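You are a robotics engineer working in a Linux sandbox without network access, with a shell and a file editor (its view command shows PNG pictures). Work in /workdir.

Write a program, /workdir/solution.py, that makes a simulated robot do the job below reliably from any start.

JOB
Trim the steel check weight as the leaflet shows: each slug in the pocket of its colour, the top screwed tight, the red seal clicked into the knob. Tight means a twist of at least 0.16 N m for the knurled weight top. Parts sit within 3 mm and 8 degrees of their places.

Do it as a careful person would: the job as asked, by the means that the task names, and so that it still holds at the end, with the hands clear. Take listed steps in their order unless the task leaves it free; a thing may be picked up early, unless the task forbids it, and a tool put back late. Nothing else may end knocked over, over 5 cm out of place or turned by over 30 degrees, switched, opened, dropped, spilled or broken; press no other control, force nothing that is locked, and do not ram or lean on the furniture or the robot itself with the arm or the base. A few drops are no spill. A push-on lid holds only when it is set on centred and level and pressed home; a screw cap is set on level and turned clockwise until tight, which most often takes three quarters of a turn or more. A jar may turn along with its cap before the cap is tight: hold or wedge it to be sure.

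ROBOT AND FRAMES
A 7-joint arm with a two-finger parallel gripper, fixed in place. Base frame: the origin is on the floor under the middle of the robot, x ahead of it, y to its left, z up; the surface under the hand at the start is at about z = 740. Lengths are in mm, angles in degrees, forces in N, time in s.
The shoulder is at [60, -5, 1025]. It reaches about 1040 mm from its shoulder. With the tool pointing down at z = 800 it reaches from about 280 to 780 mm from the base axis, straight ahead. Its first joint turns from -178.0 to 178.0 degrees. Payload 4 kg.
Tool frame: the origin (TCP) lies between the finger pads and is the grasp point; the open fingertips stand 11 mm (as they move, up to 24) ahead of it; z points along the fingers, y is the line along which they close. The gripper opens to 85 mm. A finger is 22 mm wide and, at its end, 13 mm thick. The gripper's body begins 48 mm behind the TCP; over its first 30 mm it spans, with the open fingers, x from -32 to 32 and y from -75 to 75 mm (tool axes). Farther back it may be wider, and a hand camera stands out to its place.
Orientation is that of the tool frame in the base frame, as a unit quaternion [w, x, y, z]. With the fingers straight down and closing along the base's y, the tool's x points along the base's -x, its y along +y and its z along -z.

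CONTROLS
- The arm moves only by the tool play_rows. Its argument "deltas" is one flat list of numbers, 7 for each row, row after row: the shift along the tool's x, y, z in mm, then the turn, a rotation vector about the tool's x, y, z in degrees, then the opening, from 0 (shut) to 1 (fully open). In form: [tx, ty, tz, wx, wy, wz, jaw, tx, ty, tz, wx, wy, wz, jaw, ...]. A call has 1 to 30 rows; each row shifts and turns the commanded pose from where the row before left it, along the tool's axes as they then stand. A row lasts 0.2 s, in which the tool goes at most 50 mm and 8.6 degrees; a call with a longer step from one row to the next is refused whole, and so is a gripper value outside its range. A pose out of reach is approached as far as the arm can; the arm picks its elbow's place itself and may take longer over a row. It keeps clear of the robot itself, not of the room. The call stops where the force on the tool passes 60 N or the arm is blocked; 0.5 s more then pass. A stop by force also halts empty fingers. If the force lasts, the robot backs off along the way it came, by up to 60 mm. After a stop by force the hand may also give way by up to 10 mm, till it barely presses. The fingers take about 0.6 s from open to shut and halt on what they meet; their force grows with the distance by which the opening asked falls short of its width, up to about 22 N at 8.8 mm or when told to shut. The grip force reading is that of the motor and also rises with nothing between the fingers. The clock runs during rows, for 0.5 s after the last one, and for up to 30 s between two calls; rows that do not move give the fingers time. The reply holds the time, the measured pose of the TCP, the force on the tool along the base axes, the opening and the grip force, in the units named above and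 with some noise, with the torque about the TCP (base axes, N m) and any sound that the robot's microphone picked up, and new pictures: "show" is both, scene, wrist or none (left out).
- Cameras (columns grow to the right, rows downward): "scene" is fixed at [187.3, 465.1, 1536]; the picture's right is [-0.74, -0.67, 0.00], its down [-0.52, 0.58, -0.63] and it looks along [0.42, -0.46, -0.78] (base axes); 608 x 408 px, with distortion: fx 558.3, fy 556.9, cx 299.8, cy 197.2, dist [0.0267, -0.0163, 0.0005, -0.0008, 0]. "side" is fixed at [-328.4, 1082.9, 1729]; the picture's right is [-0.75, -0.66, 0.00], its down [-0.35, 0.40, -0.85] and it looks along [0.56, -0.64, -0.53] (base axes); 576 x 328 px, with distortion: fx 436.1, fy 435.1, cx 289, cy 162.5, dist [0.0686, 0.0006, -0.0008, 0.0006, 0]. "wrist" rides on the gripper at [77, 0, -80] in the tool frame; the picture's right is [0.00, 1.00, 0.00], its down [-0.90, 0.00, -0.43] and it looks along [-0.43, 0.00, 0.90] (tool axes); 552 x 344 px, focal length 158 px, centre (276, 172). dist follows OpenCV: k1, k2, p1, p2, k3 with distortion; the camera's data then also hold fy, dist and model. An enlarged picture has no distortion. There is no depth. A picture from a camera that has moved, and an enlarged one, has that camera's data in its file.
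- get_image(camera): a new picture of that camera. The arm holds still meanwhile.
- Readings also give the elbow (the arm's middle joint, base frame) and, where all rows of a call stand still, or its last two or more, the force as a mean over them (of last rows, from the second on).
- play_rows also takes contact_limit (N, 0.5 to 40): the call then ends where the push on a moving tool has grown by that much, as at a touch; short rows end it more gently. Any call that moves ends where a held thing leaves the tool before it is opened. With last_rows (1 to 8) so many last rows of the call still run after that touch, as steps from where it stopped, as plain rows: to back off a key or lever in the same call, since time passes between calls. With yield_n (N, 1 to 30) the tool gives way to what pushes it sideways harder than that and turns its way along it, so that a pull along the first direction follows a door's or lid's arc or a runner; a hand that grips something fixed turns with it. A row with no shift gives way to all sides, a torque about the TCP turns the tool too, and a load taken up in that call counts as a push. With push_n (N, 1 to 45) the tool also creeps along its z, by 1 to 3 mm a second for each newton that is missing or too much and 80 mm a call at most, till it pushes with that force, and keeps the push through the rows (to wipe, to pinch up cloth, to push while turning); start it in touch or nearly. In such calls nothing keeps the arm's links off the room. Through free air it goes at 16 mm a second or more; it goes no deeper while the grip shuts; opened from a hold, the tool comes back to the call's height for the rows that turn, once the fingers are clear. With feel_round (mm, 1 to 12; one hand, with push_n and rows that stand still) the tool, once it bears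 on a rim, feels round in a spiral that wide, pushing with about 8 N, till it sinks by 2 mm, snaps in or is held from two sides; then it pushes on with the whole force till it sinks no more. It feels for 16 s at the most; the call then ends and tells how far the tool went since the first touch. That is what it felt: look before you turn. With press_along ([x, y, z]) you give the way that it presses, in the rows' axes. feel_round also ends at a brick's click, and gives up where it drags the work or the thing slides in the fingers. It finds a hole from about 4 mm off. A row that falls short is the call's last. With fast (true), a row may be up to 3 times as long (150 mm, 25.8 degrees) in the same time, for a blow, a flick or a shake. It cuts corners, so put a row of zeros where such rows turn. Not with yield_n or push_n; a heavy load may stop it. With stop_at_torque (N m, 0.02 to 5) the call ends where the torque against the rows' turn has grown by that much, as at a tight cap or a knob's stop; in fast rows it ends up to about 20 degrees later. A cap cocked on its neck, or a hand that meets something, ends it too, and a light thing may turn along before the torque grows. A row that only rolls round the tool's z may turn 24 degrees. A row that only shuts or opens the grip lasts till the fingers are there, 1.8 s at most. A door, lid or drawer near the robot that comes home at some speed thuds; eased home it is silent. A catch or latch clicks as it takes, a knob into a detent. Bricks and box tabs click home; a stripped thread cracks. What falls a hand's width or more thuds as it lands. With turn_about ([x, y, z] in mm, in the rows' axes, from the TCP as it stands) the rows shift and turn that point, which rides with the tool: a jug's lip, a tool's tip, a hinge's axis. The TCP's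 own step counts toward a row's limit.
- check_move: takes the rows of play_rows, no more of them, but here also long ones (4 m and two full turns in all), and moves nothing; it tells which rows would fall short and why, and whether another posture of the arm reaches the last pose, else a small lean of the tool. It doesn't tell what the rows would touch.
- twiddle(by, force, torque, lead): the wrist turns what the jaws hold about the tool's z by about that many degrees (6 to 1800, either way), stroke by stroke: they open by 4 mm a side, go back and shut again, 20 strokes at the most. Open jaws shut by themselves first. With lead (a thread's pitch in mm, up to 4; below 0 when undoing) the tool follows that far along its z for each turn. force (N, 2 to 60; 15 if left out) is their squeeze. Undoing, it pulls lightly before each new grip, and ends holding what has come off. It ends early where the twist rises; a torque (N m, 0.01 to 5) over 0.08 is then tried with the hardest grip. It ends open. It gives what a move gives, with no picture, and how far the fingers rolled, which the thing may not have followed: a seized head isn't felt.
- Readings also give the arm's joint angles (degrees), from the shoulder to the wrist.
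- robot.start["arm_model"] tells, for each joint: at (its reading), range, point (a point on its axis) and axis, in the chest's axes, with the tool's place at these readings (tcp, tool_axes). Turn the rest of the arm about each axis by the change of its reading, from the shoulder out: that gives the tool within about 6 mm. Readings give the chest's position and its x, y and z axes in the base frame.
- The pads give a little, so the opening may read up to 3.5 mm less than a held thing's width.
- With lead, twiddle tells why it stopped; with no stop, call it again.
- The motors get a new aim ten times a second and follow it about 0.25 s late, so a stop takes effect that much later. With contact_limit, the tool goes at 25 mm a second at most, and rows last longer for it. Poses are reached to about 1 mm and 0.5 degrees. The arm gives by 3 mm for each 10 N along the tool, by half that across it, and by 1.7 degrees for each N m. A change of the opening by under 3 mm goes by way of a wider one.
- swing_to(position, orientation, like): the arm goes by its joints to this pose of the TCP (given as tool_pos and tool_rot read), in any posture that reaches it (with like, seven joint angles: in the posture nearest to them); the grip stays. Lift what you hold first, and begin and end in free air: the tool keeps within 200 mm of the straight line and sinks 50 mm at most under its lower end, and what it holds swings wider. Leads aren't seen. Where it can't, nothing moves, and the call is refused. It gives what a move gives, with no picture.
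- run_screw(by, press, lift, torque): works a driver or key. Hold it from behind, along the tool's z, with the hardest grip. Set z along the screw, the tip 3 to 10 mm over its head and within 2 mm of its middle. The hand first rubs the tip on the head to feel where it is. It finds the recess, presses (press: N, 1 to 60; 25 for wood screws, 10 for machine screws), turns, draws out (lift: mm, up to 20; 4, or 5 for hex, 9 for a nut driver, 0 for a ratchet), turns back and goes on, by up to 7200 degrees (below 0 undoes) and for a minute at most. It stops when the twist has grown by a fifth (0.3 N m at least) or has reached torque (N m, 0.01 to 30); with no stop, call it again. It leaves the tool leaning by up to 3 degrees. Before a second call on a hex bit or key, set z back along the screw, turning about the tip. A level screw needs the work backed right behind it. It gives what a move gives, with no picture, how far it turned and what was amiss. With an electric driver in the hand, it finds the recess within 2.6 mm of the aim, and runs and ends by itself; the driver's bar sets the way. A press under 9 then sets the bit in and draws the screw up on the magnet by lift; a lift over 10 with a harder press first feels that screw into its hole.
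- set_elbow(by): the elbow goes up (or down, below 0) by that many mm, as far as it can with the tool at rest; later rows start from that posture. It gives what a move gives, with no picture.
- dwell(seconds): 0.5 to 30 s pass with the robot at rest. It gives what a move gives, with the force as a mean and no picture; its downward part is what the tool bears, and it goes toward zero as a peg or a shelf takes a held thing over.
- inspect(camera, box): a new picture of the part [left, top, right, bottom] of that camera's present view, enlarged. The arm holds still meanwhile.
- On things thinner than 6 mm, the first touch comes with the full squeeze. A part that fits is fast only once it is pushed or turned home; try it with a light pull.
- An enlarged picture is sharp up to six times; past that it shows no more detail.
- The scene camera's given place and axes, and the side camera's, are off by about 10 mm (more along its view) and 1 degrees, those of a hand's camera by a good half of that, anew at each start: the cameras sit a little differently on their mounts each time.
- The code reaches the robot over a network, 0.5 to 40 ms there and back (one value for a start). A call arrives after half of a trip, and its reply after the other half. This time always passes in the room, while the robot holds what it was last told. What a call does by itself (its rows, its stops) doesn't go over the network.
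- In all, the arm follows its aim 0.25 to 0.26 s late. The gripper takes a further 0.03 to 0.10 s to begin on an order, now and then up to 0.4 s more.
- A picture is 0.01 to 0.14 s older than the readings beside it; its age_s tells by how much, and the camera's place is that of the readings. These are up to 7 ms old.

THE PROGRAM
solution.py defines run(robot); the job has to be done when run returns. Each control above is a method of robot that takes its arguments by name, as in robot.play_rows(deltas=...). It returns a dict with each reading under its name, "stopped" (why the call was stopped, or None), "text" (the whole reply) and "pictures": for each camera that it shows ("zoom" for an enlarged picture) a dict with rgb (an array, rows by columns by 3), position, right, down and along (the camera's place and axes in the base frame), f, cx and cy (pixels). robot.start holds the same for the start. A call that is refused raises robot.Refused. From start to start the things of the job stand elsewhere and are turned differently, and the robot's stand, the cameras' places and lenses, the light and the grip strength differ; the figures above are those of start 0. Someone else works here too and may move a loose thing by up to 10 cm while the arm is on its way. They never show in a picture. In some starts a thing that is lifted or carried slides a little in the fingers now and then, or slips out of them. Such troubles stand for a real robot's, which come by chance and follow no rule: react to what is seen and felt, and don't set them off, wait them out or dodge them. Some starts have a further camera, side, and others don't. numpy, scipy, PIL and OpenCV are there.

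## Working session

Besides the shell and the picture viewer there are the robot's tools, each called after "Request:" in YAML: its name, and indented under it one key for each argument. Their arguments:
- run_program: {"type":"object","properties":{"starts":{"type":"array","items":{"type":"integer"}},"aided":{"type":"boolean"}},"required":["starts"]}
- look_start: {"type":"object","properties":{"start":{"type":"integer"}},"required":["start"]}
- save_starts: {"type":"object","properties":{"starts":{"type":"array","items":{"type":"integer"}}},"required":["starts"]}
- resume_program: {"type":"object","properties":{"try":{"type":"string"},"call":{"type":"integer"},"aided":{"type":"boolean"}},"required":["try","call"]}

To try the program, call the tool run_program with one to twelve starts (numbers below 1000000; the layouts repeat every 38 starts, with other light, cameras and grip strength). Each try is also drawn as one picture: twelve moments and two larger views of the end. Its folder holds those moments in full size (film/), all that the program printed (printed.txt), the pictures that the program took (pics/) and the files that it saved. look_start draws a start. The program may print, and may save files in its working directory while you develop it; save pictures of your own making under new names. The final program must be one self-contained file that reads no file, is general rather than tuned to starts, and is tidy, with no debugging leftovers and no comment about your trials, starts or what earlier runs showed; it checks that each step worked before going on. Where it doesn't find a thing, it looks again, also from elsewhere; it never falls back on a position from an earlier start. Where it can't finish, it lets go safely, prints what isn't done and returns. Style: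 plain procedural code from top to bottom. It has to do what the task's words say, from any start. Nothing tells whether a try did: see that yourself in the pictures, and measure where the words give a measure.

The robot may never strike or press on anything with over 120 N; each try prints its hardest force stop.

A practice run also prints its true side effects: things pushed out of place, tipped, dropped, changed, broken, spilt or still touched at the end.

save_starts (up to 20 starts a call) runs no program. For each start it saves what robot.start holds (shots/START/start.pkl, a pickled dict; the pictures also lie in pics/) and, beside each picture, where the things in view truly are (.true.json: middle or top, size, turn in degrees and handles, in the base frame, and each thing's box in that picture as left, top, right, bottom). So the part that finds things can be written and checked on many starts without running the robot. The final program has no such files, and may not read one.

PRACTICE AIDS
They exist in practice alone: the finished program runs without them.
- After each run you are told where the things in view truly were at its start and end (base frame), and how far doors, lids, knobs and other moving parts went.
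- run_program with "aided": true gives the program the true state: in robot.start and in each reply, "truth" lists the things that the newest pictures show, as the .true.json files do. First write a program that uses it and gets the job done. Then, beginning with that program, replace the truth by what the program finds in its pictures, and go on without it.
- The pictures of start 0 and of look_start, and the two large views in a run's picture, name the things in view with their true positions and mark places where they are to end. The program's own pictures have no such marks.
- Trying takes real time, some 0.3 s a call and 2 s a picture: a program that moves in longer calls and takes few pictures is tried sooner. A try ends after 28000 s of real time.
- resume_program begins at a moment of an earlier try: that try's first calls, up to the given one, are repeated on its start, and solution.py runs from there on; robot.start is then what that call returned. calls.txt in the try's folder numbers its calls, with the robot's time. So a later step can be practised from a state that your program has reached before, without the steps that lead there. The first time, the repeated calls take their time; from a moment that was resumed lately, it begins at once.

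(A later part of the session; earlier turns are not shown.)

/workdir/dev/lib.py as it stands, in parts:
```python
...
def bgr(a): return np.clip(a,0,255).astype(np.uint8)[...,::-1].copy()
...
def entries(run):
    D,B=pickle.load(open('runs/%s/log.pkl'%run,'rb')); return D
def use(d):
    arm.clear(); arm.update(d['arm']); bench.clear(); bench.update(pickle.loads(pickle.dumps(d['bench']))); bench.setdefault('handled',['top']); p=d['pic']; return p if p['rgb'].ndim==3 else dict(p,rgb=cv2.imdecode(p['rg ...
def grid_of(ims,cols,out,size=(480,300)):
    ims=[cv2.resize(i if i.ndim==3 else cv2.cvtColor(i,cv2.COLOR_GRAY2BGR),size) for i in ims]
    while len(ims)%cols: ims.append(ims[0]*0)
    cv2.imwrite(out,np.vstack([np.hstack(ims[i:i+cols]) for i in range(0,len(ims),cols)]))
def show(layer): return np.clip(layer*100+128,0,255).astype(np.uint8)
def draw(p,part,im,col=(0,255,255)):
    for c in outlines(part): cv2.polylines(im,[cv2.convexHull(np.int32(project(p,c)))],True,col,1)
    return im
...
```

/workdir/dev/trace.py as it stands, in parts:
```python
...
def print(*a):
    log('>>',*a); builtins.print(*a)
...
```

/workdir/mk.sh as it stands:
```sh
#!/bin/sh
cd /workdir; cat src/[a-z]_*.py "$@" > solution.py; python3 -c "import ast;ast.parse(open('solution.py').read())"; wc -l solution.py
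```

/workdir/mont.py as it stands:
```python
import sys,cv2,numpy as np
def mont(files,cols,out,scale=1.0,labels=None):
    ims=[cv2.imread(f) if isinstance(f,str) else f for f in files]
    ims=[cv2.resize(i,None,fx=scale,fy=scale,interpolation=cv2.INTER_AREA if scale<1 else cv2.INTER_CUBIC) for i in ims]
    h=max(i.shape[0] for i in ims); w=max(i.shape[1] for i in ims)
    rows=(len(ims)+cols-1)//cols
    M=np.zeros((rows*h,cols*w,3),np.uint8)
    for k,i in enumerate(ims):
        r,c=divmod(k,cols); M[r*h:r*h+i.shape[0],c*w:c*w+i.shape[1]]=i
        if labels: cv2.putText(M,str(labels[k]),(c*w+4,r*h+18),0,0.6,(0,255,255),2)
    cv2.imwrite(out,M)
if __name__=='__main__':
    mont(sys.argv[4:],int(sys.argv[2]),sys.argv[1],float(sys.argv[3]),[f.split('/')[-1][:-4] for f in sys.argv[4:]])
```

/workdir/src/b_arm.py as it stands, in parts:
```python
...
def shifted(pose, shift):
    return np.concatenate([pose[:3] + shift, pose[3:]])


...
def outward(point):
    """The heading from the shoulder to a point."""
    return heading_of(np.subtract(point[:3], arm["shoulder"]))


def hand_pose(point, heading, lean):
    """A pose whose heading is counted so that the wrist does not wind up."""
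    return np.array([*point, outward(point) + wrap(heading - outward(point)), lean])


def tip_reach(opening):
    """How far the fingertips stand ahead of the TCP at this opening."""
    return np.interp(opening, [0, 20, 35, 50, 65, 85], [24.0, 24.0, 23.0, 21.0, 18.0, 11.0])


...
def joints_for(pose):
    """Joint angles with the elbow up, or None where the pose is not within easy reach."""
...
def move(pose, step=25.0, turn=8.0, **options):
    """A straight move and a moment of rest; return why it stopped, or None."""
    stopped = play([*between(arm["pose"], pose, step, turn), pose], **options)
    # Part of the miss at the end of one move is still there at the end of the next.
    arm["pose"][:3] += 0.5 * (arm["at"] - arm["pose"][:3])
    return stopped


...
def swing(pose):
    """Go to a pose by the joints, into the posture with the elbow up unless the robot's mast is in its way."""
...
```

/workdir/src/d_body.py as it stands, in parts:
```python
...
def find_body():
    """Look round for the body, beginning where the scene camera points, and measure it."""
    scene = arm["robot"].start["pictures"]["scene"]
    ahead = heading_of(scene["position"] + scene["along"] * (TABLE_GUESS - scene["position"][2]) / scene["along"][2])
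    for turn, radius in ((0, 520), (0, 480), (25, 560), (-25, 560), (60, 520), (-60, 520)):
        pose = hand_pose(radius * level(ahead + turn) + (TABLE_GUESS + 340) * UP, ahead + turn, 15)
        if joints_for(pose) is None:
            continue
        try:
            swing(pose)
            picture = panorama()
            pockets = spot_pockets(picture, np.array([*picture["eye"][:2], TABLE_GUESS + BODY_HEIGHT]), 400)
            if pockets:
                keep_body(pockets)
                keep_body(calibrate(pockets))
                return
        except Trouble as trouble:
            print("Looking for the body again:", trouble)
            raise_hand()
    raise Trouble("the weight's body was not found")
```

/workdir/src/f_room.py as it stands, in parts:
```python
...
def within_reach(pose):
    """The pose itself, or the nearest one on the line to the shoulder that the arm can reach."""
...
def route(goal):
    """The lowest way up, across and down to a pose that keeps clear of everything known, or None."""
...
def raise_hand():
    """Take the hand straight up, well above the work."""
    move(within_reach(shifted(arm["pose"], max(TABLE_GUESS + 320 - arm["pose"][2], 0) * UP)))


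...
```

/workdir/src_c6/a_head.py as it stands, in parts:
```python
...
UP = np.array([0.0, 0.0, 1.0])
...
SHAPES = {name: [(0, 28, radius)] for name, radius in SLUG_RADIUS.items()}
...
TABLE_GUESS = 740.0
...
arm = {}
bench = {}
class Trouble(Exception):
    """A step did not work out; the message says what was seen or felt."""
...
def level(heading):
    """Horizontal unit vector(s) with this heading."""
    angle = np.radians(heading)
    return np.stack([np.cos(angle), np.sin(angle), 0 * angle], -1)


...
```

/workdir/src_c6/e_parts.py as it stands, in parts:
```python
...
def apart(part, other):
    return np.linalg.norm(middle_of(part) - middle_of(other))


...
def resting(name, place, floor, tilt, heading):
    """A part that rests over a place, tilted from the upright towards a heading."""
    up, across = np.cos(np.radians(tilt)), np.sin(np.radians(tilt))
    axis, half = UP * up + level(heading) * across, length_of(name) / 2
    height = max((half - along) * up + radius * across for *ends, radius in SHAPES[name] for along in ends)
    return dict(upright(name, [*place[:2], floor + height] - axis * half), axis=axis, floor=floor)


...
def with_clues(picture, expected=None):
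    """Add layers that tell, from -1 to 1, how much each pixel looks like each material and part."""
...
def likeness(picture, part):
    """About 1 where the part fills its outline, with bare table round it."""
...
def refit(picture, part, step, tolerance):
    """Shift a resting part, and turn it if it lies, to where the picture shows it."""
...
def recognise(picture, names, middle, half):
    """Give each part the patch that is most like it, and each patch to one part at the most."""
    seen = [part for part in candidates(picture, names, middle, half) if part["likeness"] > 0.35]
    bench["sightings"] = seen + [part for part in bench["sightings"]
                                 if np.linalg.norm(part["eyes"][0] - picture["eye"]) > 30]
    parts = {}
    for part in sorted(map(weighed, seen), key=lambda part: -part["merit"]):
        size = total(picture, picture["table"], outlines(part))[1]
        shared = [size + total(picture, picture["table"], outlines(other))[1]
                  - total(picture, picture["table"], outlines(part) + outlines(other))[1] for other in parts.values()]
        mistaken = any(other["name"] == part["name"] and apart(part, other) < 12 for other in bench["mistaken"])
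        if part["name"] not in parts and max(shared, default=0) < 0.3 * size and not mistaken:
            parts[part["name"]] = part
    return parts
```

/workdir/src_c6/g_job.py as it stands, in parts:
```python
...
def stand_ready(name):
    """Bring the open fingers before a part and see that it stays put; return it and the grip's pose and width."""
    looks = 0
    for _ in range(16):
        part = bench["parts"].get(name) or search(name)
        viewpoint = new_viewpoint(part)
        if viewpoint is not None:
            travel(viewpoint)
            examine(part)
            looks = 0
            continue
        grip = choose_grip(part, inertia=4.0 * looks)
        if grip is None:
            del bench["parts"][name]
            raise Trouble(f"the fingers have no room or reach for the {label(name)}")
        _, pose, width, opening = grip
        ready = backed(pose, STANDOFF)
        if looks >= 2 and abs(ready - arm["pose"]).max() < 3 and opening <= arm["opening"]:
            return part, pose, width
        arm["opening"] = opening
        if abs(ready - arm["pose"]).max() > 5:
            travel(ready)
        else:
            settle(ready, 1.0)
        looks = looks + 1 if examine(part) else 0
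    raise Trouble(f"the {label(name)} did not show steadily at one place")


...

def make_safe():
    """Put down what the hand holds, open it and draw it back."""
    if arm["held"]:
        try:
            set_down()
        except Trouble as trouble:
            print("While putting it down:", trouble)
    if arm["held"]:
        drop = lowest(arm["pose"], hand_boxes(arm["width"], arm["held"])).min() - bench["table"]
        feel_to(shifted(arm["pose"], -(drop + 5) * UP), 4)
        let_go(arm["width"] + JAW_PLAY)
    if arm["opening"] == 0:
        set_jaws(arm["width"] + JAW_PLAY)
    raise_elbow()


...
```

```bash
cd /workdir && python3 - <<'E'
from dev.ed import *
sub('f','''    move(within_reach(shifted(arm["pose"], max(TABLE_GUESS + 320 - arm["pose"][2], 0) * UP)))
''','''    move(within_reach(shifted(arm["pose"], max(TABLE_GUESS + 320 - arm["pose"][2], 0) * UP)), contact_limit=15)


def free_arm():
    """Lift the hand out and swing into the usual posture, if the joints have wound up or there is no way on."""
    usual, high = joints_for(arm["pose"]), lookout(outward(bench["parts"]["body"]["foot"]), 520)
    if usual is None or abs(np.subtract(usual, arm["reply"]["joint angles"])).max() > 120 or route(high) is None:
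        raise_hand()
        swing(high)
''')
sub('b','''def tip_reach(opening):''','''def lookout(heading, radius):
    """A pose high above the table, this far from the base axis."""
    return hand_pose(radius * level(heading) + (TABLE_GUESS + 340) * UP, heading, 15)


def tip_reach(opening):''')
sub('d','''hand_pose(radius * level(ahead + turn) + (TABLE_GUESS + 340) * UP, ahead + turn, 15)''','lookout(ahead + turn, radius)')
sub('g','''                make_safe()
                proud =''','''                make_safe()
                free_arm()
                proud =''')
E
sed -n '/DROPPED/,$p' runs/034_start0/log.txt | cut -c1-200 | head -70; ls runs/034_start0
```

```text
[224.4 c171] DROPPED top tilt [ 581.4 -174.7  818.2   44.7   71.1]
[227.0 c172] >> Trying the top again: dropped on purpose
[227.0 c173]    joints set_elbow [-62.4, 62.6, -12.2, 93.9, -65.9, 67.2, 151.5] [ 555.1 -202.2  832.3   44.7   71.1]
[234.8 c176]   proud top None
[237.6 c184]   see seal mid [461.5 236.4 748.5] ax [0.0, 0.0, 1.0] q 0.77 n2 err [0.5 0.4 0.5] tilt 0
[237.6 c184]   see top mid [ 534.5 -225.   770.8] ax [0.59, 0.57, -0.57] q 0.59 n1 err [ 0.5  0.  -0.2] tilt 125
[242.9 c192]   see seal mid [461.1 236.3 748.5] ax [0.0, 0.0, 1.0] q 0.79 n3 err [0.1 0.3 0.5] tilt 0
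[242.9 c192]   see top mid [ 761.6 -135.6  768. ] ax [0.0, 0.0, -1.0] q 0.58 n1 err [227.6  89.4  -3. ] tilt 125
[250.4 c200]   see seal mid [461.2 235.8 748.5] ax [0.0, 0.0, 1.0] q 0.81 n4 err [ 0.2 -0.2  0.5] tilt 0
[250.4 c200]   see top mid [ 534.3 -224.2  770.8] ax [0.59, 0.57, -0.57] q 0.60 n2 err [ 0.3  0.8 -0.2] tilt 125
[256.3 c208]   see seal mid [461.2 235.8 748.5] ax [0.0, 0.0, 1.0] q 0.82 n5 err [ 0.2 -0.2  0.5] tilt 0
[256.3 c208]   see top mid [ 534.8 -225.4  770.8] ax [0.58, 0.57, -0.57] q 0.57 n3 err [ 0.8 -0.4 -0.2] tilt 125
[262.9 c216]   see seal mid [461.2 236.6 748.5] ax [0.0, 0.0, 1.0] q 0.81 n6 err [0.2 0.6 0.5] tilt 0
[270.2 c224]   see seal mid [461.7 235.9 748.5] ax [0.0, 0.0, 1.0] q 0.79 n7 err [ 0.7 -0.1  0.5] tilt 0
[270.2 c224]   see top mid [ 534.5 -224.8  770.8] ax [0.53, 0.62, -0.57] q 0.54 n4 err [ 0.5  0.2 -0.2] tilt 125
[276.6 c232]   see top mid [ 782.2 -153.8  768. ] ax [0.0, 0.0, -1.0] q 0.53 n2 err [248.2  71.2  -3. ] tilt 125
[283.6 c235]   see top mid [ 531.  -221.7  770.8] ax [0.59, 0.57, -0.57] q 0.59 n5 err [-3.   3.3 -0.2] tilt 125
[288.4 c238]   see top mid [ 522.  -234.8  768. ] ax [0.0, 0.0, -1.0] q 0.41 n4 err [-12.   -9.8  -3. ] tilt 125
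[297.5 c249]   see seal mid [461.2 236.5 748.5] ax [0.0, 0.0, 1.0] q 0.77 n7 err [0.2 0.5 0.5] tilt 0
[297.5 c249]   see top mid [ 534.4 -225.   770.8] ax [0.59, 0.57, -0.57] q 0.59 n5 err [ 0.4  0.  -0.2] tilt 125
[297.5 c249]   cpu 3.3
[304.3 c257]   see seal mid [461.1 236.3 748.5] ax [0.0, 0.0, 1.0] q 0.79 n7 err [0.1 0.3 0.5] tilt 0
[304.3 c257]   see top mid [ 761.  -135.4  768. ] ax [0.0, 0.0, -1.0] q 0.58 n1 err [227.   89.6  -3. ] tilt 125
[310.4 c265]   see seal mid [461.3 235.6 748.5] ax [0.0, 0.0, 1.0] q 0.81 n7 err [ 0.3 -0.4  0.5] tilt 0
[310.4 c265]   see top mid [ 534.6 -224.4  770.8] ax [0.58, 0.58, -0.57] q 0.71 n5 err [ 0.6  0.6 -0.2] tilt 125
[322.5 c276]   see seal mid [461.6 236.5 748.5] ax [0.0, 0.0, 1.0] q 0.77 n7 err [0.6 0.5 0.5] tilt 0
[322.5 c276]   see top mid [540.  475.7 776. ] ax [1.0, -0.02, 0.0] q 0.38 n1 err [  6.  700.7   5. ] tilt 125
[327.9 c284]   see seal mid [460.8 236.4 748.5] ax [0.0, 0.0, 1.0] q 0.81 n7 err [-0.2  0.4  0.5] tilt 0
[327.9 c284]   see top mid [ 761.  -135.1  768. ] ax [0.0, 0.0, -1.0] q 0.59 n1 err [227.   89.9  -3. ] tilt 125
[333.6 c292]   see seal mid [461.4 235.7 748.5] ax [0.0, 0.0, 1.0] q 0.83 n7 err [ 0.4 -0.3  0.5] tilt 0
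[333.6 c292]   see top mid [ 794.1 -189.   776. ] ax [0.8, -0.6, 0.0] q 0.42 n2 err [260.1  36.    5. ] tilt 125
[339.5 c300]   see seal mid [460.9 236.3 748.5] ax [0.0, 0.0, 1.0] q 0.83 n7 err [-0.1  0.3  0.5] tilt 0
[339.5 c300]   see top mid [ 762.8 -160.2  768. ] ax [0.0, 0.0, -1.0] q 0.45 n2 err [228.8  64.8  -3. ] tilt 125
[346.5 c308]   see seal mid [461.1 236.6 748.5] ax [0.0, 0.0, 1.0] q 0.83 n7 err [0.1 0.6 0.5] tilt 0
[353.4 c316]   see seal mid [461.4 236.  748.5] ax [0.0, 0.0, 1.0] q 0.79 n7 err [0.4 0.  0.5] tilt 0
[353.4 c316]   see top mid [ 800.5 -199.8  770.8] ax [0.37, -0.73, -0.57] q 0.38 n2 err [266.5  25.2  -0.2] tilt 125
[359.2 c324]   see seal mid [461.6 236.1 748.5] ax [0.0, 0.0, 1.0] q 0.69 n8 err [0.6 0.1 0.5] tilt 0
[359.2 c324]   see top mid [ 782.9 -154.2  768. ] ax [0.0, 0.0, -1.0] q 0.54 n2 err [248.9  70.8  -3. ] tilt 125
[370.6 c335]   see seal mid [461.2 236.3 748.5] ax [0.0, 0.0, 1.0] q 0.77 n8 err [0.2 0.3 0.5] tilt 0
[370.6 c335]   see top mid [539.6 475.6 776. ] ax [1.0, -0.03, 0.0] q 0.37 n1 err [  5.6 700.6   5. ] tilt 125
[375.9 c343]   see seal mid [461.3 236.4 748.5] ax [0.0, 0.0, 1.0] q 0.79 n8 err [0.3 0.4 0.5] tilt 0
[381.5 c351]   see seal mid [461.5 235.7 748.5] ax [0.0, 0.0, 1.0] q 0.80 n8 err [ 0.5 -0.3  0.5] tilt 0
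[381.5 c351]   see top mid [ 788.7 -194.   770.8] ax [0.39, -0.72, -0.57] q 0.36 n2 err [254.7  31.   -0.2] tilt 125
[386.9 c359]   see seal mid [460.9 236.1 748.5] ax [0.0, 0.0, 1.0] q 0.83 n8 err [-0.1  0.1  0.5] tilt 0
[386.9 c359]   see top mid [ 539.5 -238.   776. ] ax [0.57, -0.82, 0.0] q 0.36 n2 err [  5.5 -13.    5. ] tilt 125
[393.6 c367]   see seal mid [461.3 236.6 748.5] ax [0.0, 0.0, 1.0] q 0.82 n8 err [0.3 0.6 0.5] tilt 0
[400.6 c375]   see seal mid [461.4 235.9 748.5] ax [0.0, 0.0, 1.0] q 0.79 n8 err [ 0.4 -0.1  0.5] tilt 0
[400.6 c375]   see top mid [ 800.4 -200.   770.8] ax [0.37, -0.73, -0.57] q 0.37 n2 err [266.4  25.   -0.2] tilt 125
[406.6 c383]   see seal mid [461.7 236.5 748.5] ax [0.0, 0.0, 1.0] q 0.67 n8 err [0.7 0.5 0.5] tilt 0
[406.6 c383]   see top mid [ 782.6 -154.3  768. ] ax [0.0, 0.0, -1.0] q 0.53 n2 err [248.6  70.7  -3. ] tilt 125
[414.4 c386]   see top mid [ 802.3 -195.7  770.8] ax [0.19, -0.8, -0.57] q 0.39 n3 err [268.3  29.3  -0.2] tilt 125
[414.4 c386] >> Trying the top again: the fingers have no room or reach for the top
[419.9 c389]   proud top None
[422.9 c397]   see seal mid [461.2 236.6 748.5] ax [0.0, 0.0, 1.0] q 0.77 n8 err [0.2 0.6 0.5] tilt 0
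[422.9 c397]   see top mid [ 785.2 -180.   776. ] ax [0.41, -0.91, 0.0] q 0.35 n2 err [251.2  45.    5. ] tilt 125
[428.6 c405]   see seal mid [461.2 236.1 748.5] ax [0.0, 0.0, 1.0] q 0.79 n8 err [0.2 0.1 0.5] tilt 0
[435.6 c413]   see seal mid [461.5 235.9 748.5] ax [0.0, 0.0, 1.0] q 0.82 n8 err [ 0.5 -0.1  0.5] tilt 0
[435.6 c413]   see top mid [ 788.3 -193.2  770.8] ax [0.37, -0.73, -0.57] q 0.36 n2 err [254.3  31.8  -0.2] tilt 125
[441.4 c421]   see seal mid [461.1 236.3 748.5] ax [0.0, 0.0, 1.0] q 0.82 n8 err [0.1 0.3 0.5] tilt 0
[441.4 c421]   see top mid [ 762.7 -160.3  768. ] ax [0.0, 0.0, -1.0] q 0.45 n2 err [228.7  64.7  -3. ] tilt 125
[447.8 c429]   see seal mid [461.2 236.7 748.5] ax [0.0, 0.0, 1.0] q 0.80 n8 err [0.2 0.7 0.5] tilt 0
[454.8 c437]   see seal mid [461.2 236.1 748.5] ax [0.0, 0.0, 1.0] q 0.79 n8 err [0.2 0.1 0.5] tilt 0
[454.8 c437]   see top mid [ 800.7 -199.6  770.8] ax [0.39, -0.72, -0.57] q 0.37 n3 err [266.7  25.4  -0.2] tilt 125
[460.8 c445]   see seal mid [461.4 236.6 748.5] ax [0.0, 0.0, 1.0] q 0.66 n8 err [0.4 0.6 0.5] tilt 0
[460.8 c445]   see top mid [ 782.4 -153.5  768. ] ax [0.0, 0.0, -1.0] q 0.54 n2 err [248.4  71.5  -3. ] tilt 125
[467.1 c448]   see top mid [ 802.1 -196.   770.8] ax [0.18, -0.8, -0.57] q 0.39 n3 err [268.1  29.   -0.2] tilt 125
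[467.1 c448] >> Trying the top again: the fingers have no room or reach for the top
[467.1 c449]    joints set_elbow [-20.6, 53.4, -18.5, 66.8, 22.9, 44.0, -14.3] [ 752.3 -148.9  841.8  -12.    20. ]
[473.6 c452]   proud top None
[476.6 c460]   see seal mid [461.2 236.3 748.5] ax [0.0, 0.0, 1.0] q 0.77 n8 err [0.2 0.3 0.5] tilt 0
calls.txt
film
film.png
log.pkl
log.txt
pics
printed.txt
solution.py
state_1008.pkl
state_1071.pkl
state_1134.pkl
state_1197.pkl
state_1260.pkl
state_1323.pkl
state_1442.pkl
state_1502.pkl
state_1562.pkl
state_1622.pkl
state_1682.pkl
state_173.pkl
state_386.pkl
state_449.pkl
state_512.pkl
state_575.pkl
state_638.pkl
state_760.pkl
state_882.pkl
state_945.pkl
```

```bash
cd /workdir && cat > t.py <<'E'
exec(open('dev/lib.py').read())
D=entries('034_start0')
ims=[]
for d in D:
    if d['calls'] in (235,238,241,268,386,448):
        p=use(d); q=with_clues(p,d['expected'])
        im=bgr(p['rgb'])
        true=resting('top',[534,-225],bench['table'],125,44)
        e=d['expected']
        print(d['calls'],arm['pose'],likeness(q,true),likeness(q,refit(q,true,3,.1)))
        draw(q,true,im); 
        if e: draw(q,e,im,(255,0,255))
        ims+=[im,show(q['steel'])]
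grid_of(ims,4,'v/a.png')
E
python3 t.py
```

```text
235 [ 555.51 -236.55  847.1   -25.29  -20.  ] 0.571481969184768 0.5700061490606261
238 [ 551.78 -200.25  816.1    44.08  -40.  ] -0.09721487859948608 -0.06795840879895981
241 [ 544.21 -248.79  836.47  -30.    -30.  ] 0.403732795864833 0.10382337327323576
268 [ 555.23 -204.55  816.25   44.85  -40.  ] -0.11142287556617186 -0.07453898609965759
386 [ 752.27 -149.22  841.3   -12.04   20.  ] -2.0 -2.0
448 [ 752.35 -148.87  841.85  -11.99   20.  ] -2.0 -2.0
```

View /workdir/v/a.png

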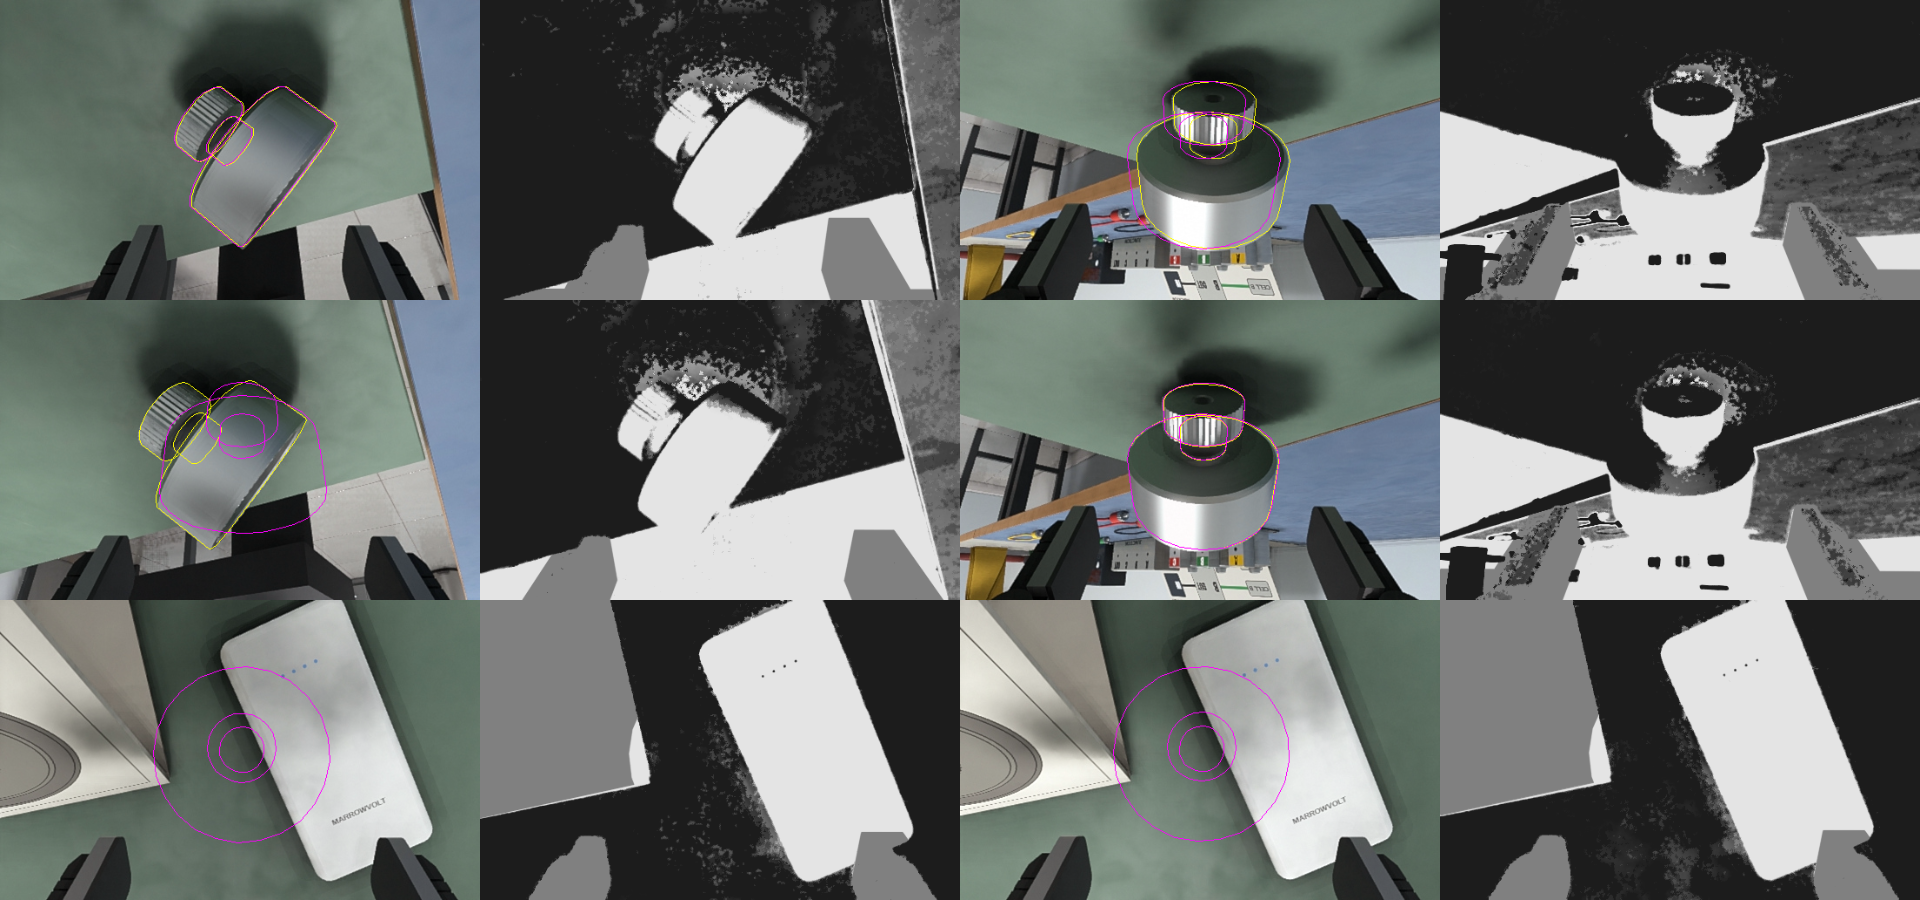

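```bash
cd /workdir && python3 - <<'E'
from dev.ed import *
sub('e','''        mistaken = any(other["name"] == part["name"] and apart(part, other) < 12 for other in bench["mistaken"])
''','''        mistaken = any(other["name"] == part["name"] and apart(part, other) < SHAPES[part["name"]][0][2] + 6
                       for other in bench["mistaken"])
''')
sub('g','''            del bench["parts"][name]
            raise Trouble(f"the fingers have no room''','''            bench["mistaken"].append(bench["parts"].pop(name))
            raise Trouble(f"the fingers have no room''')
E
./mk.sh dev/trace.py
```

```text
1617 solution.py
```

Request:
run_program:
  starts: [76,77,78,79,80,81,82,83,84,85,86,87]
  aided: true

```text
start 76: the program ran to its end; ended at 388 s after 299 calls; force stops 0; side effects: none; picture: runs/036_start76/film.png
truly, at the start (base frame, mm): red tipped slug middle [510.0, 212.0, 754.0], turned 158.0 degrees; blue tipped slug middle [606.0, 30.0, 754.0], turned 55.0 degrees; green tipped slug middle [699.0, 99.0, 754.0], turned -95.0 degrees; yellow tipped slug middle [663.0, 187.0, 754.0], turned 7.0 degrees; knurled weight top middle [559.0, -54.0, 768.0], turned -49.0 degrees; red seal middle [461.0, 236.0, 748.0], turned 119.0 degrees; check weight body middle [585.0, 140.0, 788.0], turned -90.0 degrees; slug holder middle [595.0, 290.0, 747.0], turned -90.0 degrees
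truly, at the end (base frame, mm): red tipped slug middle [598.0, 152.0, 834.0], turned -172.0 degrees; blue tipped slug middle [597.0, 127.0, 834.0], turned 94.0 degrees; green tipped slug middle [573.0, 127.0, 834.0], turned -96.0 degrees; yellow tipped slug middle [573.0, 153.0, 834.0], turned 6.0 degrees; knurled weight top middle [585.0, 140.0, 852.0], turned -35.0 degrees; red seal middle [585.0, 140.0, 882.0], turned 102.0 degrees; check weight body middle [585.0, 140.0, 788.0], turned -90.0 degrees; slug holder middle [595.0, 290.0, 747.0], turned -90.0 degrees; check weight leaflet middle [870.0, 97.0, 873.0], turned -91.0 degrees
The top was screwed on by 3.0 turns, to 0.33 N m.
Done: the slugs are in their pockets, the top is tight and the seal has clicked in.

start 77: the program ran to its end; ended at 419 s after 341 calls; force stops 0; side effects: none; picture: runs/036_start77/film.png
truly, at the start (base frame, mm): red tipped slug middle [489.0, 151.0, 754.0], turned -69.0 degrees; blue tipped slug middle [669.0, 212.0, 754.0], turned -142.0 degrees; green tipped slug middle [538.0, 211.0, 754.0], turned 73.0 degrees; yellow tipped slug middle [459.0, 214.0, 754.0], turned 75.0 degrees; knurled weight top middle [638.0, -15.0, 768.0], turned -105.0 degrees; red seal middle [481.0, 25.0, 748.0], turned 70.0 degrees; check weight body middle [585.0, 140.0, 788.0], turned -90.0 degrees; slug holder middle [595.0, 290.0, 747.0], turned -90.0 degrees; pan carrier middle [525.0, 505.0, 748.0], turned -85.0 degrees
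truly, at the end (base frame, mm): red tipped slug middle [597.0, 152.0, 834.0], turned -35.0 degrees; blue tipped slug middle [597.0, 128.0, 834.0], turned -140.0 degrees; green tipped slug middle [572.0, 127.0, 834.0], turned 115.0 degrees; yellow tipped slug middle [573.0, 153.0, 834.0], turned 63.0 degrees; knurled weight top middle [585.0, 140.0, 852.0], turned -91.0 degrees; red seal middle [585.0, 140.0, 882.0], turned 85.0 degrees; check weight body middle [585.0, 140.0, 788.0], turned -90.0 degrees; check weight leaflet middle [832.0, 131.0, 873.0], turned -91.0 degrees; slug holder middle [595.0, 290.0, 747.0], turned -90.0 degrees
Trying the red slug again: the red slug has left the fingers
The top was screwed on by 3.0 turns, to 0.50 N m.
Done: the slugs are in their pockets, the top is tight and the seal has clicked in.

start 78: the program ran to its end; ended at 408 s after 314 calls; force stops 0; side effects: none; picture: runs/036_start78/film.png
truly, at the start (base frame, mm): red tipped slug middle [596.0, 137.0, 754.0], turned 78.0 degrees; blue tipped slug middle [736.0, 273.0, 754.0], turned -131.0 degrees; green tipped slug middle [547.0, 301.0, 754.0], turned -58.0 degrees; yellow tipped slug middle [608.0, 372.0, 754.0], turned -1.0 degrees; knurled weight top middle [736.0, -21.0, 768.0], turned 55.0 degrees; red seal middle [770.0, 412.0, 748.0], turned 70.0 degrees; check weight body middle [685.0, 190.0, 788.0], turned -90.0 degrees; slug holder middle [695.0, 340.0, 747.0], turned -90.0 degrees
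truly, at the end (base frame, mm): red tipped slug middle [697.0, 203.0, 834.0], turned 80.0 degrees; blue tipped slug middle [697.0, 177.0, 834.0], turned -163.0 degrees; green tipped slug middle [672.0, 177.0, 834.0], turned -72.0 degrees; yellow tipped slug middle [672.0, 203.0, 834.0], turned -9.0 degrees; knurled weight top middle [685.0, 190.0, 852.0], turned 72.0 degrees; red seal middle [685.0, 190.0, 882.0], turned 57.0 degrees; check weight body middle [685.0, 190.0, 788.0], turned -90.0 degrees; check weight leaflet middle [920.0, 138.0, 873.0], turned -90.0 degrees; slug holder middle [695.0, 340.0, 747.0], turned -90.0 degrees
The top was screwed on by 3.0 turns, to 0.54 N m.
Done: the slugs are in their pockets, the top is tight and the seal has clicked in.

start 79: the program ran to its end; ended at 1139 s after 972 calls; force stops 0; side effects: none; picture: runs/036_start79/film.png
truly, at the start (base frame, mm): red tipped slug middle [724.0, 43.0, 754.0], turned 155.0 degrees; blue tipped slug middle [867.0, 288.0, 754.0], turned -78.0 degrees; green tipped slug middle [552.0, 68.0, 754.0], turned 150.0 degrees; yellow tipped slug middle [690.0, 172.0, 754.0], turned -66.0 degrees; knurled weight top middle [675.0, -50.0, 768.0], turned -50.0 degrees; red seal middle [766.0, 70.0, 748.0], turned -46.0 degrees; check weight body middle [635.0, 90.0, 788.0], turned -90.0 degrees
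truly, at the end (base frame, mm): red tipped slug middle [647.0, 102.0, 834.0], turned 165.0 degrees; blue tipped slug middle [647.0, 77.0, 834.0], turned 106.0 degrees; green tipped slug middle [622.0, 77.0, 834.0], turned 142.0 degrees; yellow tipped slug middle [623.0, 103.0, 834.0], turned -91.0 degrees; knurled weight top middle [635.0, 90.0, 852.0], turned -20.0 degrees; red seal middle [635.0, 90.0, 882.0], turned -84.0 degrees; check weight body middle [635.0, 90.0, 788.0], turned -90.0 degrees; slug holder middle [645.0, 240.0, 747.0], turned -90.0 degrees; check weight leaflet middle [904.0, 48.0, 873.0], turned -87.0 degrees
Trying the blue slug again: the blue slug has left the fingers
Trying the blue slug again: no clear way for the hand was found
While putting it down: no clear way for the hand was found
Trying the blue slug again: no clear way for the hand was found
While putting it down: no clear way for the hand was found
Trying the blue slug again: no clear way for the hand was found
While putting it down: no clear way for the hand was found
Trying the blue slug again: no clear way for the hand was found
While putting it down: no clear way for the hand was found
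Trying the blue slug again: no clear way for the hand was found
While putting it down: no clear way for the hand was found
Trying the blue slug again: no clear way for the hand was found
While putting it down: no clear way for the hand was found
Trying the blue slug again: no clear way for the hand was found
While putting it down: no clear way for the hand was found
Trying the blue slug again: no clear way for the hand was found
While putting it down: no clear way for the hand was found
Trying the blue slug again: no clear way for the hand was found
While putting it down: no clear way for the hand was found
Trying the blue slug again: no clear way for the hand was found
While putting it down: no clear way for the hand was found
Trying the blue slug again: no clear way for the hand was found
While putting it down: no clear way for the hand was found
Trying the blue slug again: the blue slug has left the fingers
Trying the blue slug again: the fingers have no room or reach for the blue slug
Trying the blue slug again: the blue slug was not found
Trying the blue slug again: the fingers have no room or reach for the blue slug
Trying the blue slug again: the blue slug was not found
Trying the blue slug again: the fingers shut to 0 mm at the blue slug
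Trying the top again: the top has left the fingers
Trying the top again: the top has left the fingers
The top was screwed on by 3.0 turns, to 0.47 N m.
Done: the slugs are in their pockets, the top is tight and the seal has clicked in.

start 80: the program ran to its end; ended at 567 s after 445 calls; force stops 0; side effects: none; picture: runs/036_start80/film.png
truly, at the start (base frame, mm): red tipped slug middle [647.0, 369.0, 754.0], turned 74.0 degrees; blue tipped slug middle [617.0, 245.0, 754.0], turned -47.0 degrees; green tipped slug middle [671.0, 226.0, 754.0], turned -34.0 degrees; yellow tipped slug middle [497.0, 110.0, 754.0], turned 111.0 degrees; knurled weight top middle [479.0, 174.0, 768.0], turned -175.0 degrees; red seal middle [575.0, 62.0, 748.0], turned 79.0 degrees; check weight body middle [585.0, 140.0, 788.0], turned -90.0 degrees; slug holder middle [595.0, 290.0, 747.0], turned -90.0 degrees
truly, at the end (base frame, mm): red tipped slug middle [597.0, 153.0, 834.0], turned 60.0 degrees; yellow tipped slug middle [573.0, 152.0, 834.0], turned 117.0 degrees; knurled weight top middle [585.0, 140.0, 852.0], turned 170.0 degrees; red seal middle [585.0, 140.0, 882.0], turned 49.0 degrees; check weight body middle [585.0, 140.0, 788.0], turned -91.0 degrees; slug holder middle [595.0, 290.0, 747.0], turned -90.0 degrees; check weight leaflet middle [868.0, 146.0, 873.0], turned -91.0 degrees
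Trying the green slug again: the green slug has left the fingers
Trying the green slug again: the green slug has left the fingers
The top was screwed on by 3.0 turns, to 0.31 N m.
Done: the slugs are in their pockets, the top is tight and the seal has clicked in.

start 81: the program ran to its end; ended at 448 s after 369 calls; force stops 0; side effects: none; picture: runs/036_start81/film.png
truly, at the start (base frame, mm): red tipped slug middle [433.0, 528.0, 754.0], turned 105.0 degrees; blue tipped slug middle [592.0, 393.0, 754.0], turned 61.0 degrees; green tipped slug middle [317.0, 384.0, 754.0], turned -144.0 degrees; yellow tipped slug middle [470.0, 569.0, 754.0], turned 50.0 degrees; knurled weight top middle [591.0, 473.0, 768.0], turned 174.0 degrees; red seal middle [320.0, 466.0, 748.0], turned -17.0 degrees; pan carrier middle [45.0, 375.0, 748.0], turned 5.0 degrees; round pan middle [55.0, 540.0, 753.0], turned 90.0 degrees; slug holder middle [260.0, 445.0, 747.0], turned 0.0 degrees; check weight body middle [410.0, 435.0, 788.0], turned 0.0 degrees
truly, at the end (base frame, mm): red tipped slug middle [398.0, 448.0, 834.0], turned 98.0 degrees; blue tipped slug middle [422.0, 447.0, 834.0], turned 78.0 degrees; green tipped slug middle [423.0, 422.0, 834.0], turned -156.0 degrees; yellow tipped slug middle [397.0, 422.0, 834.0], turned 59.0 degrees; knurled weight top middle [410.0, 435.0, 852.0], turned 180.0 degrees; red seal middle [410.0, 435.0, 882.0], turned -102.0 degrees; check weight body middle [410.0, 435.0, 788.0], turned -1.0 degrees; slug holder middle [260.0, 445.0, 747.0], turned 0.0 degrees; check weight leaflet middle [391.0, 702.0, 873.0], turned -1.0 degrees
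The top was screwed on by 3.0 turns, to 0.36 N m.
Done: the slugs are in their pockets, the top is tight and the seal has clicked in.

start 82: the program ran to its end; ended at 432 s after 347 calls; force stops 0; side effects: none; picture: runs/036_start82/film.png
truly, at the start (base frame, mm): red tipped slug middle [460.0, 117.0, 754.0], turned 161.0 degrees; blue tipped slug middle [564.0, 178.0, 754.0], turned 67.0 degrees; green tipped slug middle [512.0, 351.0, 754.0], turned -63.0 degrees; yellow tipped slug middle [640.0, 177.0, 754.0], turned 34.0 degrees; knurled weight top middle [564.0, -28.0, 768.0], turned 117.0 degrees; red seal middle [655.0, 81.0, 748.0], turned -77.0 degrees; check weight body middle [585.0, 90.0, 788.0], turned -90.0 degrees; slug holder middle [595.0, 240.0, 747.0], turned -90.0 degrees
truly, at the end (base frame, mm): red tipped slug middle [597.0, 103.0, 834.0], turned 156.0 degrees; blue tipped slug middle [598.0, 78.0, 834.0], turned -20.0 degrees; green tipped slug middle [573.0, 78.0, 834.0], turned -100.0 degrees; yellow tipped slug middle [573.0, 102.0, 834.0], turned 19.0 degrees; knurled weight top middle [585.0, 90.0, 852.0], turned 131.0 degrees; red seal middle [585.0, 90.0, 882.0], turned -37.0 degrees; check weight body middle [585.0, 90.0, 788.0], turned -90.0 degrees; slug holder middle [595.0, 240.0, 747.0], turned -90.0 degrees; check weight leaflet middle [850.0, 45.0, 873.0], turned -88.0 degrees
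The top was screwed on by 3.0 turns, to 0.36 N m.
Done: the slugs are in their pockets, the top is tight and the seal has clicked in.

start 83: the program ran to its end; ended at 394 s after 312 calls; force stops 0; side effects: none; picture: runs/036_start83/film.png
truly, at the start (base frame, mm): red tipped slug middle [463.0, 199.0, 754.0], turned 165.0 degrees; blue tipped slug middle [560.0, 314.0, 754.0], turned -67.0 degrees; green tipped slug middle [653.0, 241.0, 754.0], turned -169.0 degrees; yellow tipped slug middle [642.0, 114.0, 754.0], turned -8.0 degrees; knurled weight top middle [649.0, -29.0, 768.0], turned -31.0 degrees; red seal middle [510.0, 397.0, 748.0], turned 81.0 degrees
truly, at the end (base frame, mm): red tipped slug middle [527.0, 177.0, 834.0], turned -145.0 degrees; blue tipped slug middle [544.0, 159.0, 834.0], turned -80.0 degrees; green tipped slug middle [526.0, 142.0, 834.0], turned -162.0 degrees; yellow tipped slug middle [509.0, 159.0, 834.0], turned -9.0 degrees; knurled weight top middle [527.0, 159.0, 852.0], turned -13.0 degrees; red seal middle [527.0, 159.0, 882.0], turned 98.0 degrees; check weight body middle [527.0, 159.0, 788.0], turned -45.0 degrees; slug holder middle [428.0, 272.0, 747.0], turned -45.0 degrees; check weight leaflet middle [724.0, 365.0, 873.0], turned -46.0 degrees
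The top was screwed on by 3.0 turns, to 0.40 N m.
Done: the slugs are in their pockets, the top is tight and the seal has clicked in.

start 84: the program ran to its end; ended at 462 s after 347 calls; force stops 0; side effects: none; picture: runs/036_start84/film.png
truly, at the start (base frame, mm): red tipped slug middle [463.0, 212.0, 754.0], turned -140.0 degrees; blue tipped slug middle [517.0, 280.0, 754.0], turned -135.0 degrees; green tipped slug middle [697.0, 139.0, 754.0], turned 10.0 degrees; yellow tipped slug middle [713.0, 293.0, 754.0], turned 60.0 degrees; knurled weight top middle [564.0, -10.0, 768.0], turned 52.0 degrees; red seal middle [576.0, 98.0, 748.0], turned -24.0 degrees; check weight body middle [585.0, 190.0, 788.0], turned -90.0 degrees; power bank middle [775.0, -150.0, 748.0], turned -78.0 degrees
truly, at the end (base frame, mm): red tipped slug middle [598.0, 203.0, 834.0], turned -150.0 degrees; blue tipped slug middle [598.0, 178.0, 834.0], turned -58.0 degrees; green tipped slug middle [572.0, 178.0, 834.0], turned 14.0 degrees; yellow tipped slug middle [573.0, 203.0, 834.0], turned 10.0 degrees; knurled weight top middle [585.0, 190.0, 852.0], turned 71.0 degrees; red seal middle [585.0, 190.0, 883.0], turned 67.0 degrees; check weight body middle [585.0, 190.0, 788.0], turned -90.0 degrees; slug holder middle [595.0, 340.0, 747.0], turned -90.0 degrees; check weight leaflet middle [869.0, 173.0, 873.0], turned -91.0 degrees
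Trying the blue slug again: the blue slug has left the fingers
The top was screwed on by 3.0 turns, to 0.53 N m.
Done: the slugs are in their pockets, the top is tight and the seal has clicked in.

start 85: the program ran to its end; ended at 405 s after 318 calls; force stops 0; side effects: none; picture: runs/036_start85/film.png
truly, at the start (base frame, mm): red tipped slug middle [361.0, -267.0, 754.0], turned 134.0 degrees; blue tipped slug middle [698.0, -104.0, 754.0], turned 118.0 degrees; green tipped slug middle [591.0, -355.0, 754.0], turned -13.0 degrees; yellow tipped slug middle [378.0, -325.0, 754.0], turned 104.0 degrees; knurled weight top middle [425.0, -414.0, 768.0], turned -103.0 degrees; red seal middle [526.0, -197.0, 748.0], turned -161.0 degrees; check weight body middle [513.0, -314.0, 788.0], turned -135.0 degrees; red plug middle [-110.0, -414.0, 747.0], turned 45.0 degrees; power bank middle [407.0, -689.0, 748.0], turned -123.0 degrees
truly, at the end (base frame, mm): red tipped slug middle [531.0, -315.0, 834.0], turned 145.0 degrees; blue tipped slug middle [513.0, -332.0, 834.0], turned 100.0 degrees; green tipped slug middle [495.0, -314.0, 834.0], turned -19.0 degrees; yellow tipped slug middle [513.0, -297.0, 834.0], turned 117.0 degrees; knurled weight top middle [513.0, -315.0, 852.0], turned -93.0 degrees; red seal middle [512.0, -315.0, 883.0], turned -151.0 degrees; check weight body middle [513.0, -315.0, 788.0], turned -135.0 degrees; check weight leaflet middle [683.0, -507.0, 873.0], turned -136.0 degrees; slug holder middle [626.0, -215.0, 747.0], turned -135.0 degrees
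The top was screwed on by 3.0 turns, to 0.37 N m.
Done: the slugs are in their pockets, the top is tight and the seal has clicked in.

start 86: the program ran to its end; ended at 431 s after 342 calls; force stops 0; side effects: none; picture: runs/036_start86/film.png
truly, at the start (base frame, mm): red tipped slug middle [688.0, 162.0, 754.0], turned -162.0 degrees; blue tipped slug middle [635.0, 394.0, 754.0], turned 36.0 degrees; green tipped slug middle [474.0, 173.0, 754.0], turned -121.0 degrees; yellow tipped slug middle [500.0, 400.0, 754.0], turned 110.0 degrees; knurled weight top middle [514.0, -34.0, 768.0], turned -2.0 degrees; red seal middle [459.0, 234.0, 748.0], turned -65.0 degrees; check weight body middle [585.0, 140.0, 788.0], turned -90.0 degrees
truly, at the end (base frame, mm): red tipped slug middle [598.0, 153.0, 834.0], turned -147.0 degrees; blue tipped slug middle [597.0, 127.0, 834.0], turned 22.0 degrees; green tipped slug middle [573.0, 127.0, 834.0], turned -138.0 degrees; yellow tipped slug middle [573.0, 153.0, 834.0], turned 78.0 degrees; knurled weight top middle [585.0, 140.0, 852.0], turned 12.0 degrees; red seal middle [585.0, 140.0, 882.0], turned -80.0 degrees; check weight body middle [585.0, 140.0, 788.0], turned -90.0 degrees; slug holder middle [595.0, 290.0, 747.0], turned -90.0 degrees; check weight leaflet middle [867.0, 124.0, 873.0], turned -88.0 degrees
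The top was screwed on by 3.0 turns, to 0.37 N m.
Done: the slugs are in their pockets, the top is tight and the seal has clicked in.

start 87: the program ran to its end; ended at 394 s after 297 calls; force stops 0; side effects: none; picture: runs/036_start87/film.png
truly, at the start (base frame, mm): red tipped slug middle [472.0, 397.0, 754.0], turned -73.0 degrees; blue tipped slug middle [661.0, 137.0, 754.0], turned -55.0 degrees; green tipped slug middle [527.0, 356.0, 754.0], turned 90.0 degrees; yellow tipped slug middle [536.0, 10.0, 754.0], turned -144.0 degrees; knurled weight top middle [520.0, -122.0, 768.0], turned -149.0 degrees; red seal middle [650.0, 188.0, 748.0], turned -142.0 degrees; check weight body middle [535.0, 140.0, 788.0], turned -90.0 degrees; check weight leaflet middle [807.0, 112.0, 873.0], turned -92.0 degrees
truly, at the end (base frame, mm): red tipped slug middle [548.0, 152.0, 834.0], turned -101.0 degrees; blue tipped slug middle [547.0, 127.0, 834.0], turned -68.0 degrees; green tipped slug middle [523.0, 128.0, 834.0], turned 74.0 degrees; yellow tipped slug middle [523.0, 153.0, 834.0], turned -126.0 degrees; knurled weight top middle [535.0, 140.0, 852.0], turned -113.0 degrees; red seal middle [535.0, 140.0, 883.0], turned -141.0 degrees; check weight body middle [535.0, 140.0, 788.0], turned -90.0 degrees; slug holder middle [545.0, 290.0, 747.0], turned -90.0 degrees; check weight leaflet middle [807.0, 112.0, 873.0], turned -92.0 degrees
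The top was screwed on by 3.0 turns, to 0.46 N m.
Done: the slugs are in their pockets, the top is tight and the seal has clicked in.
```

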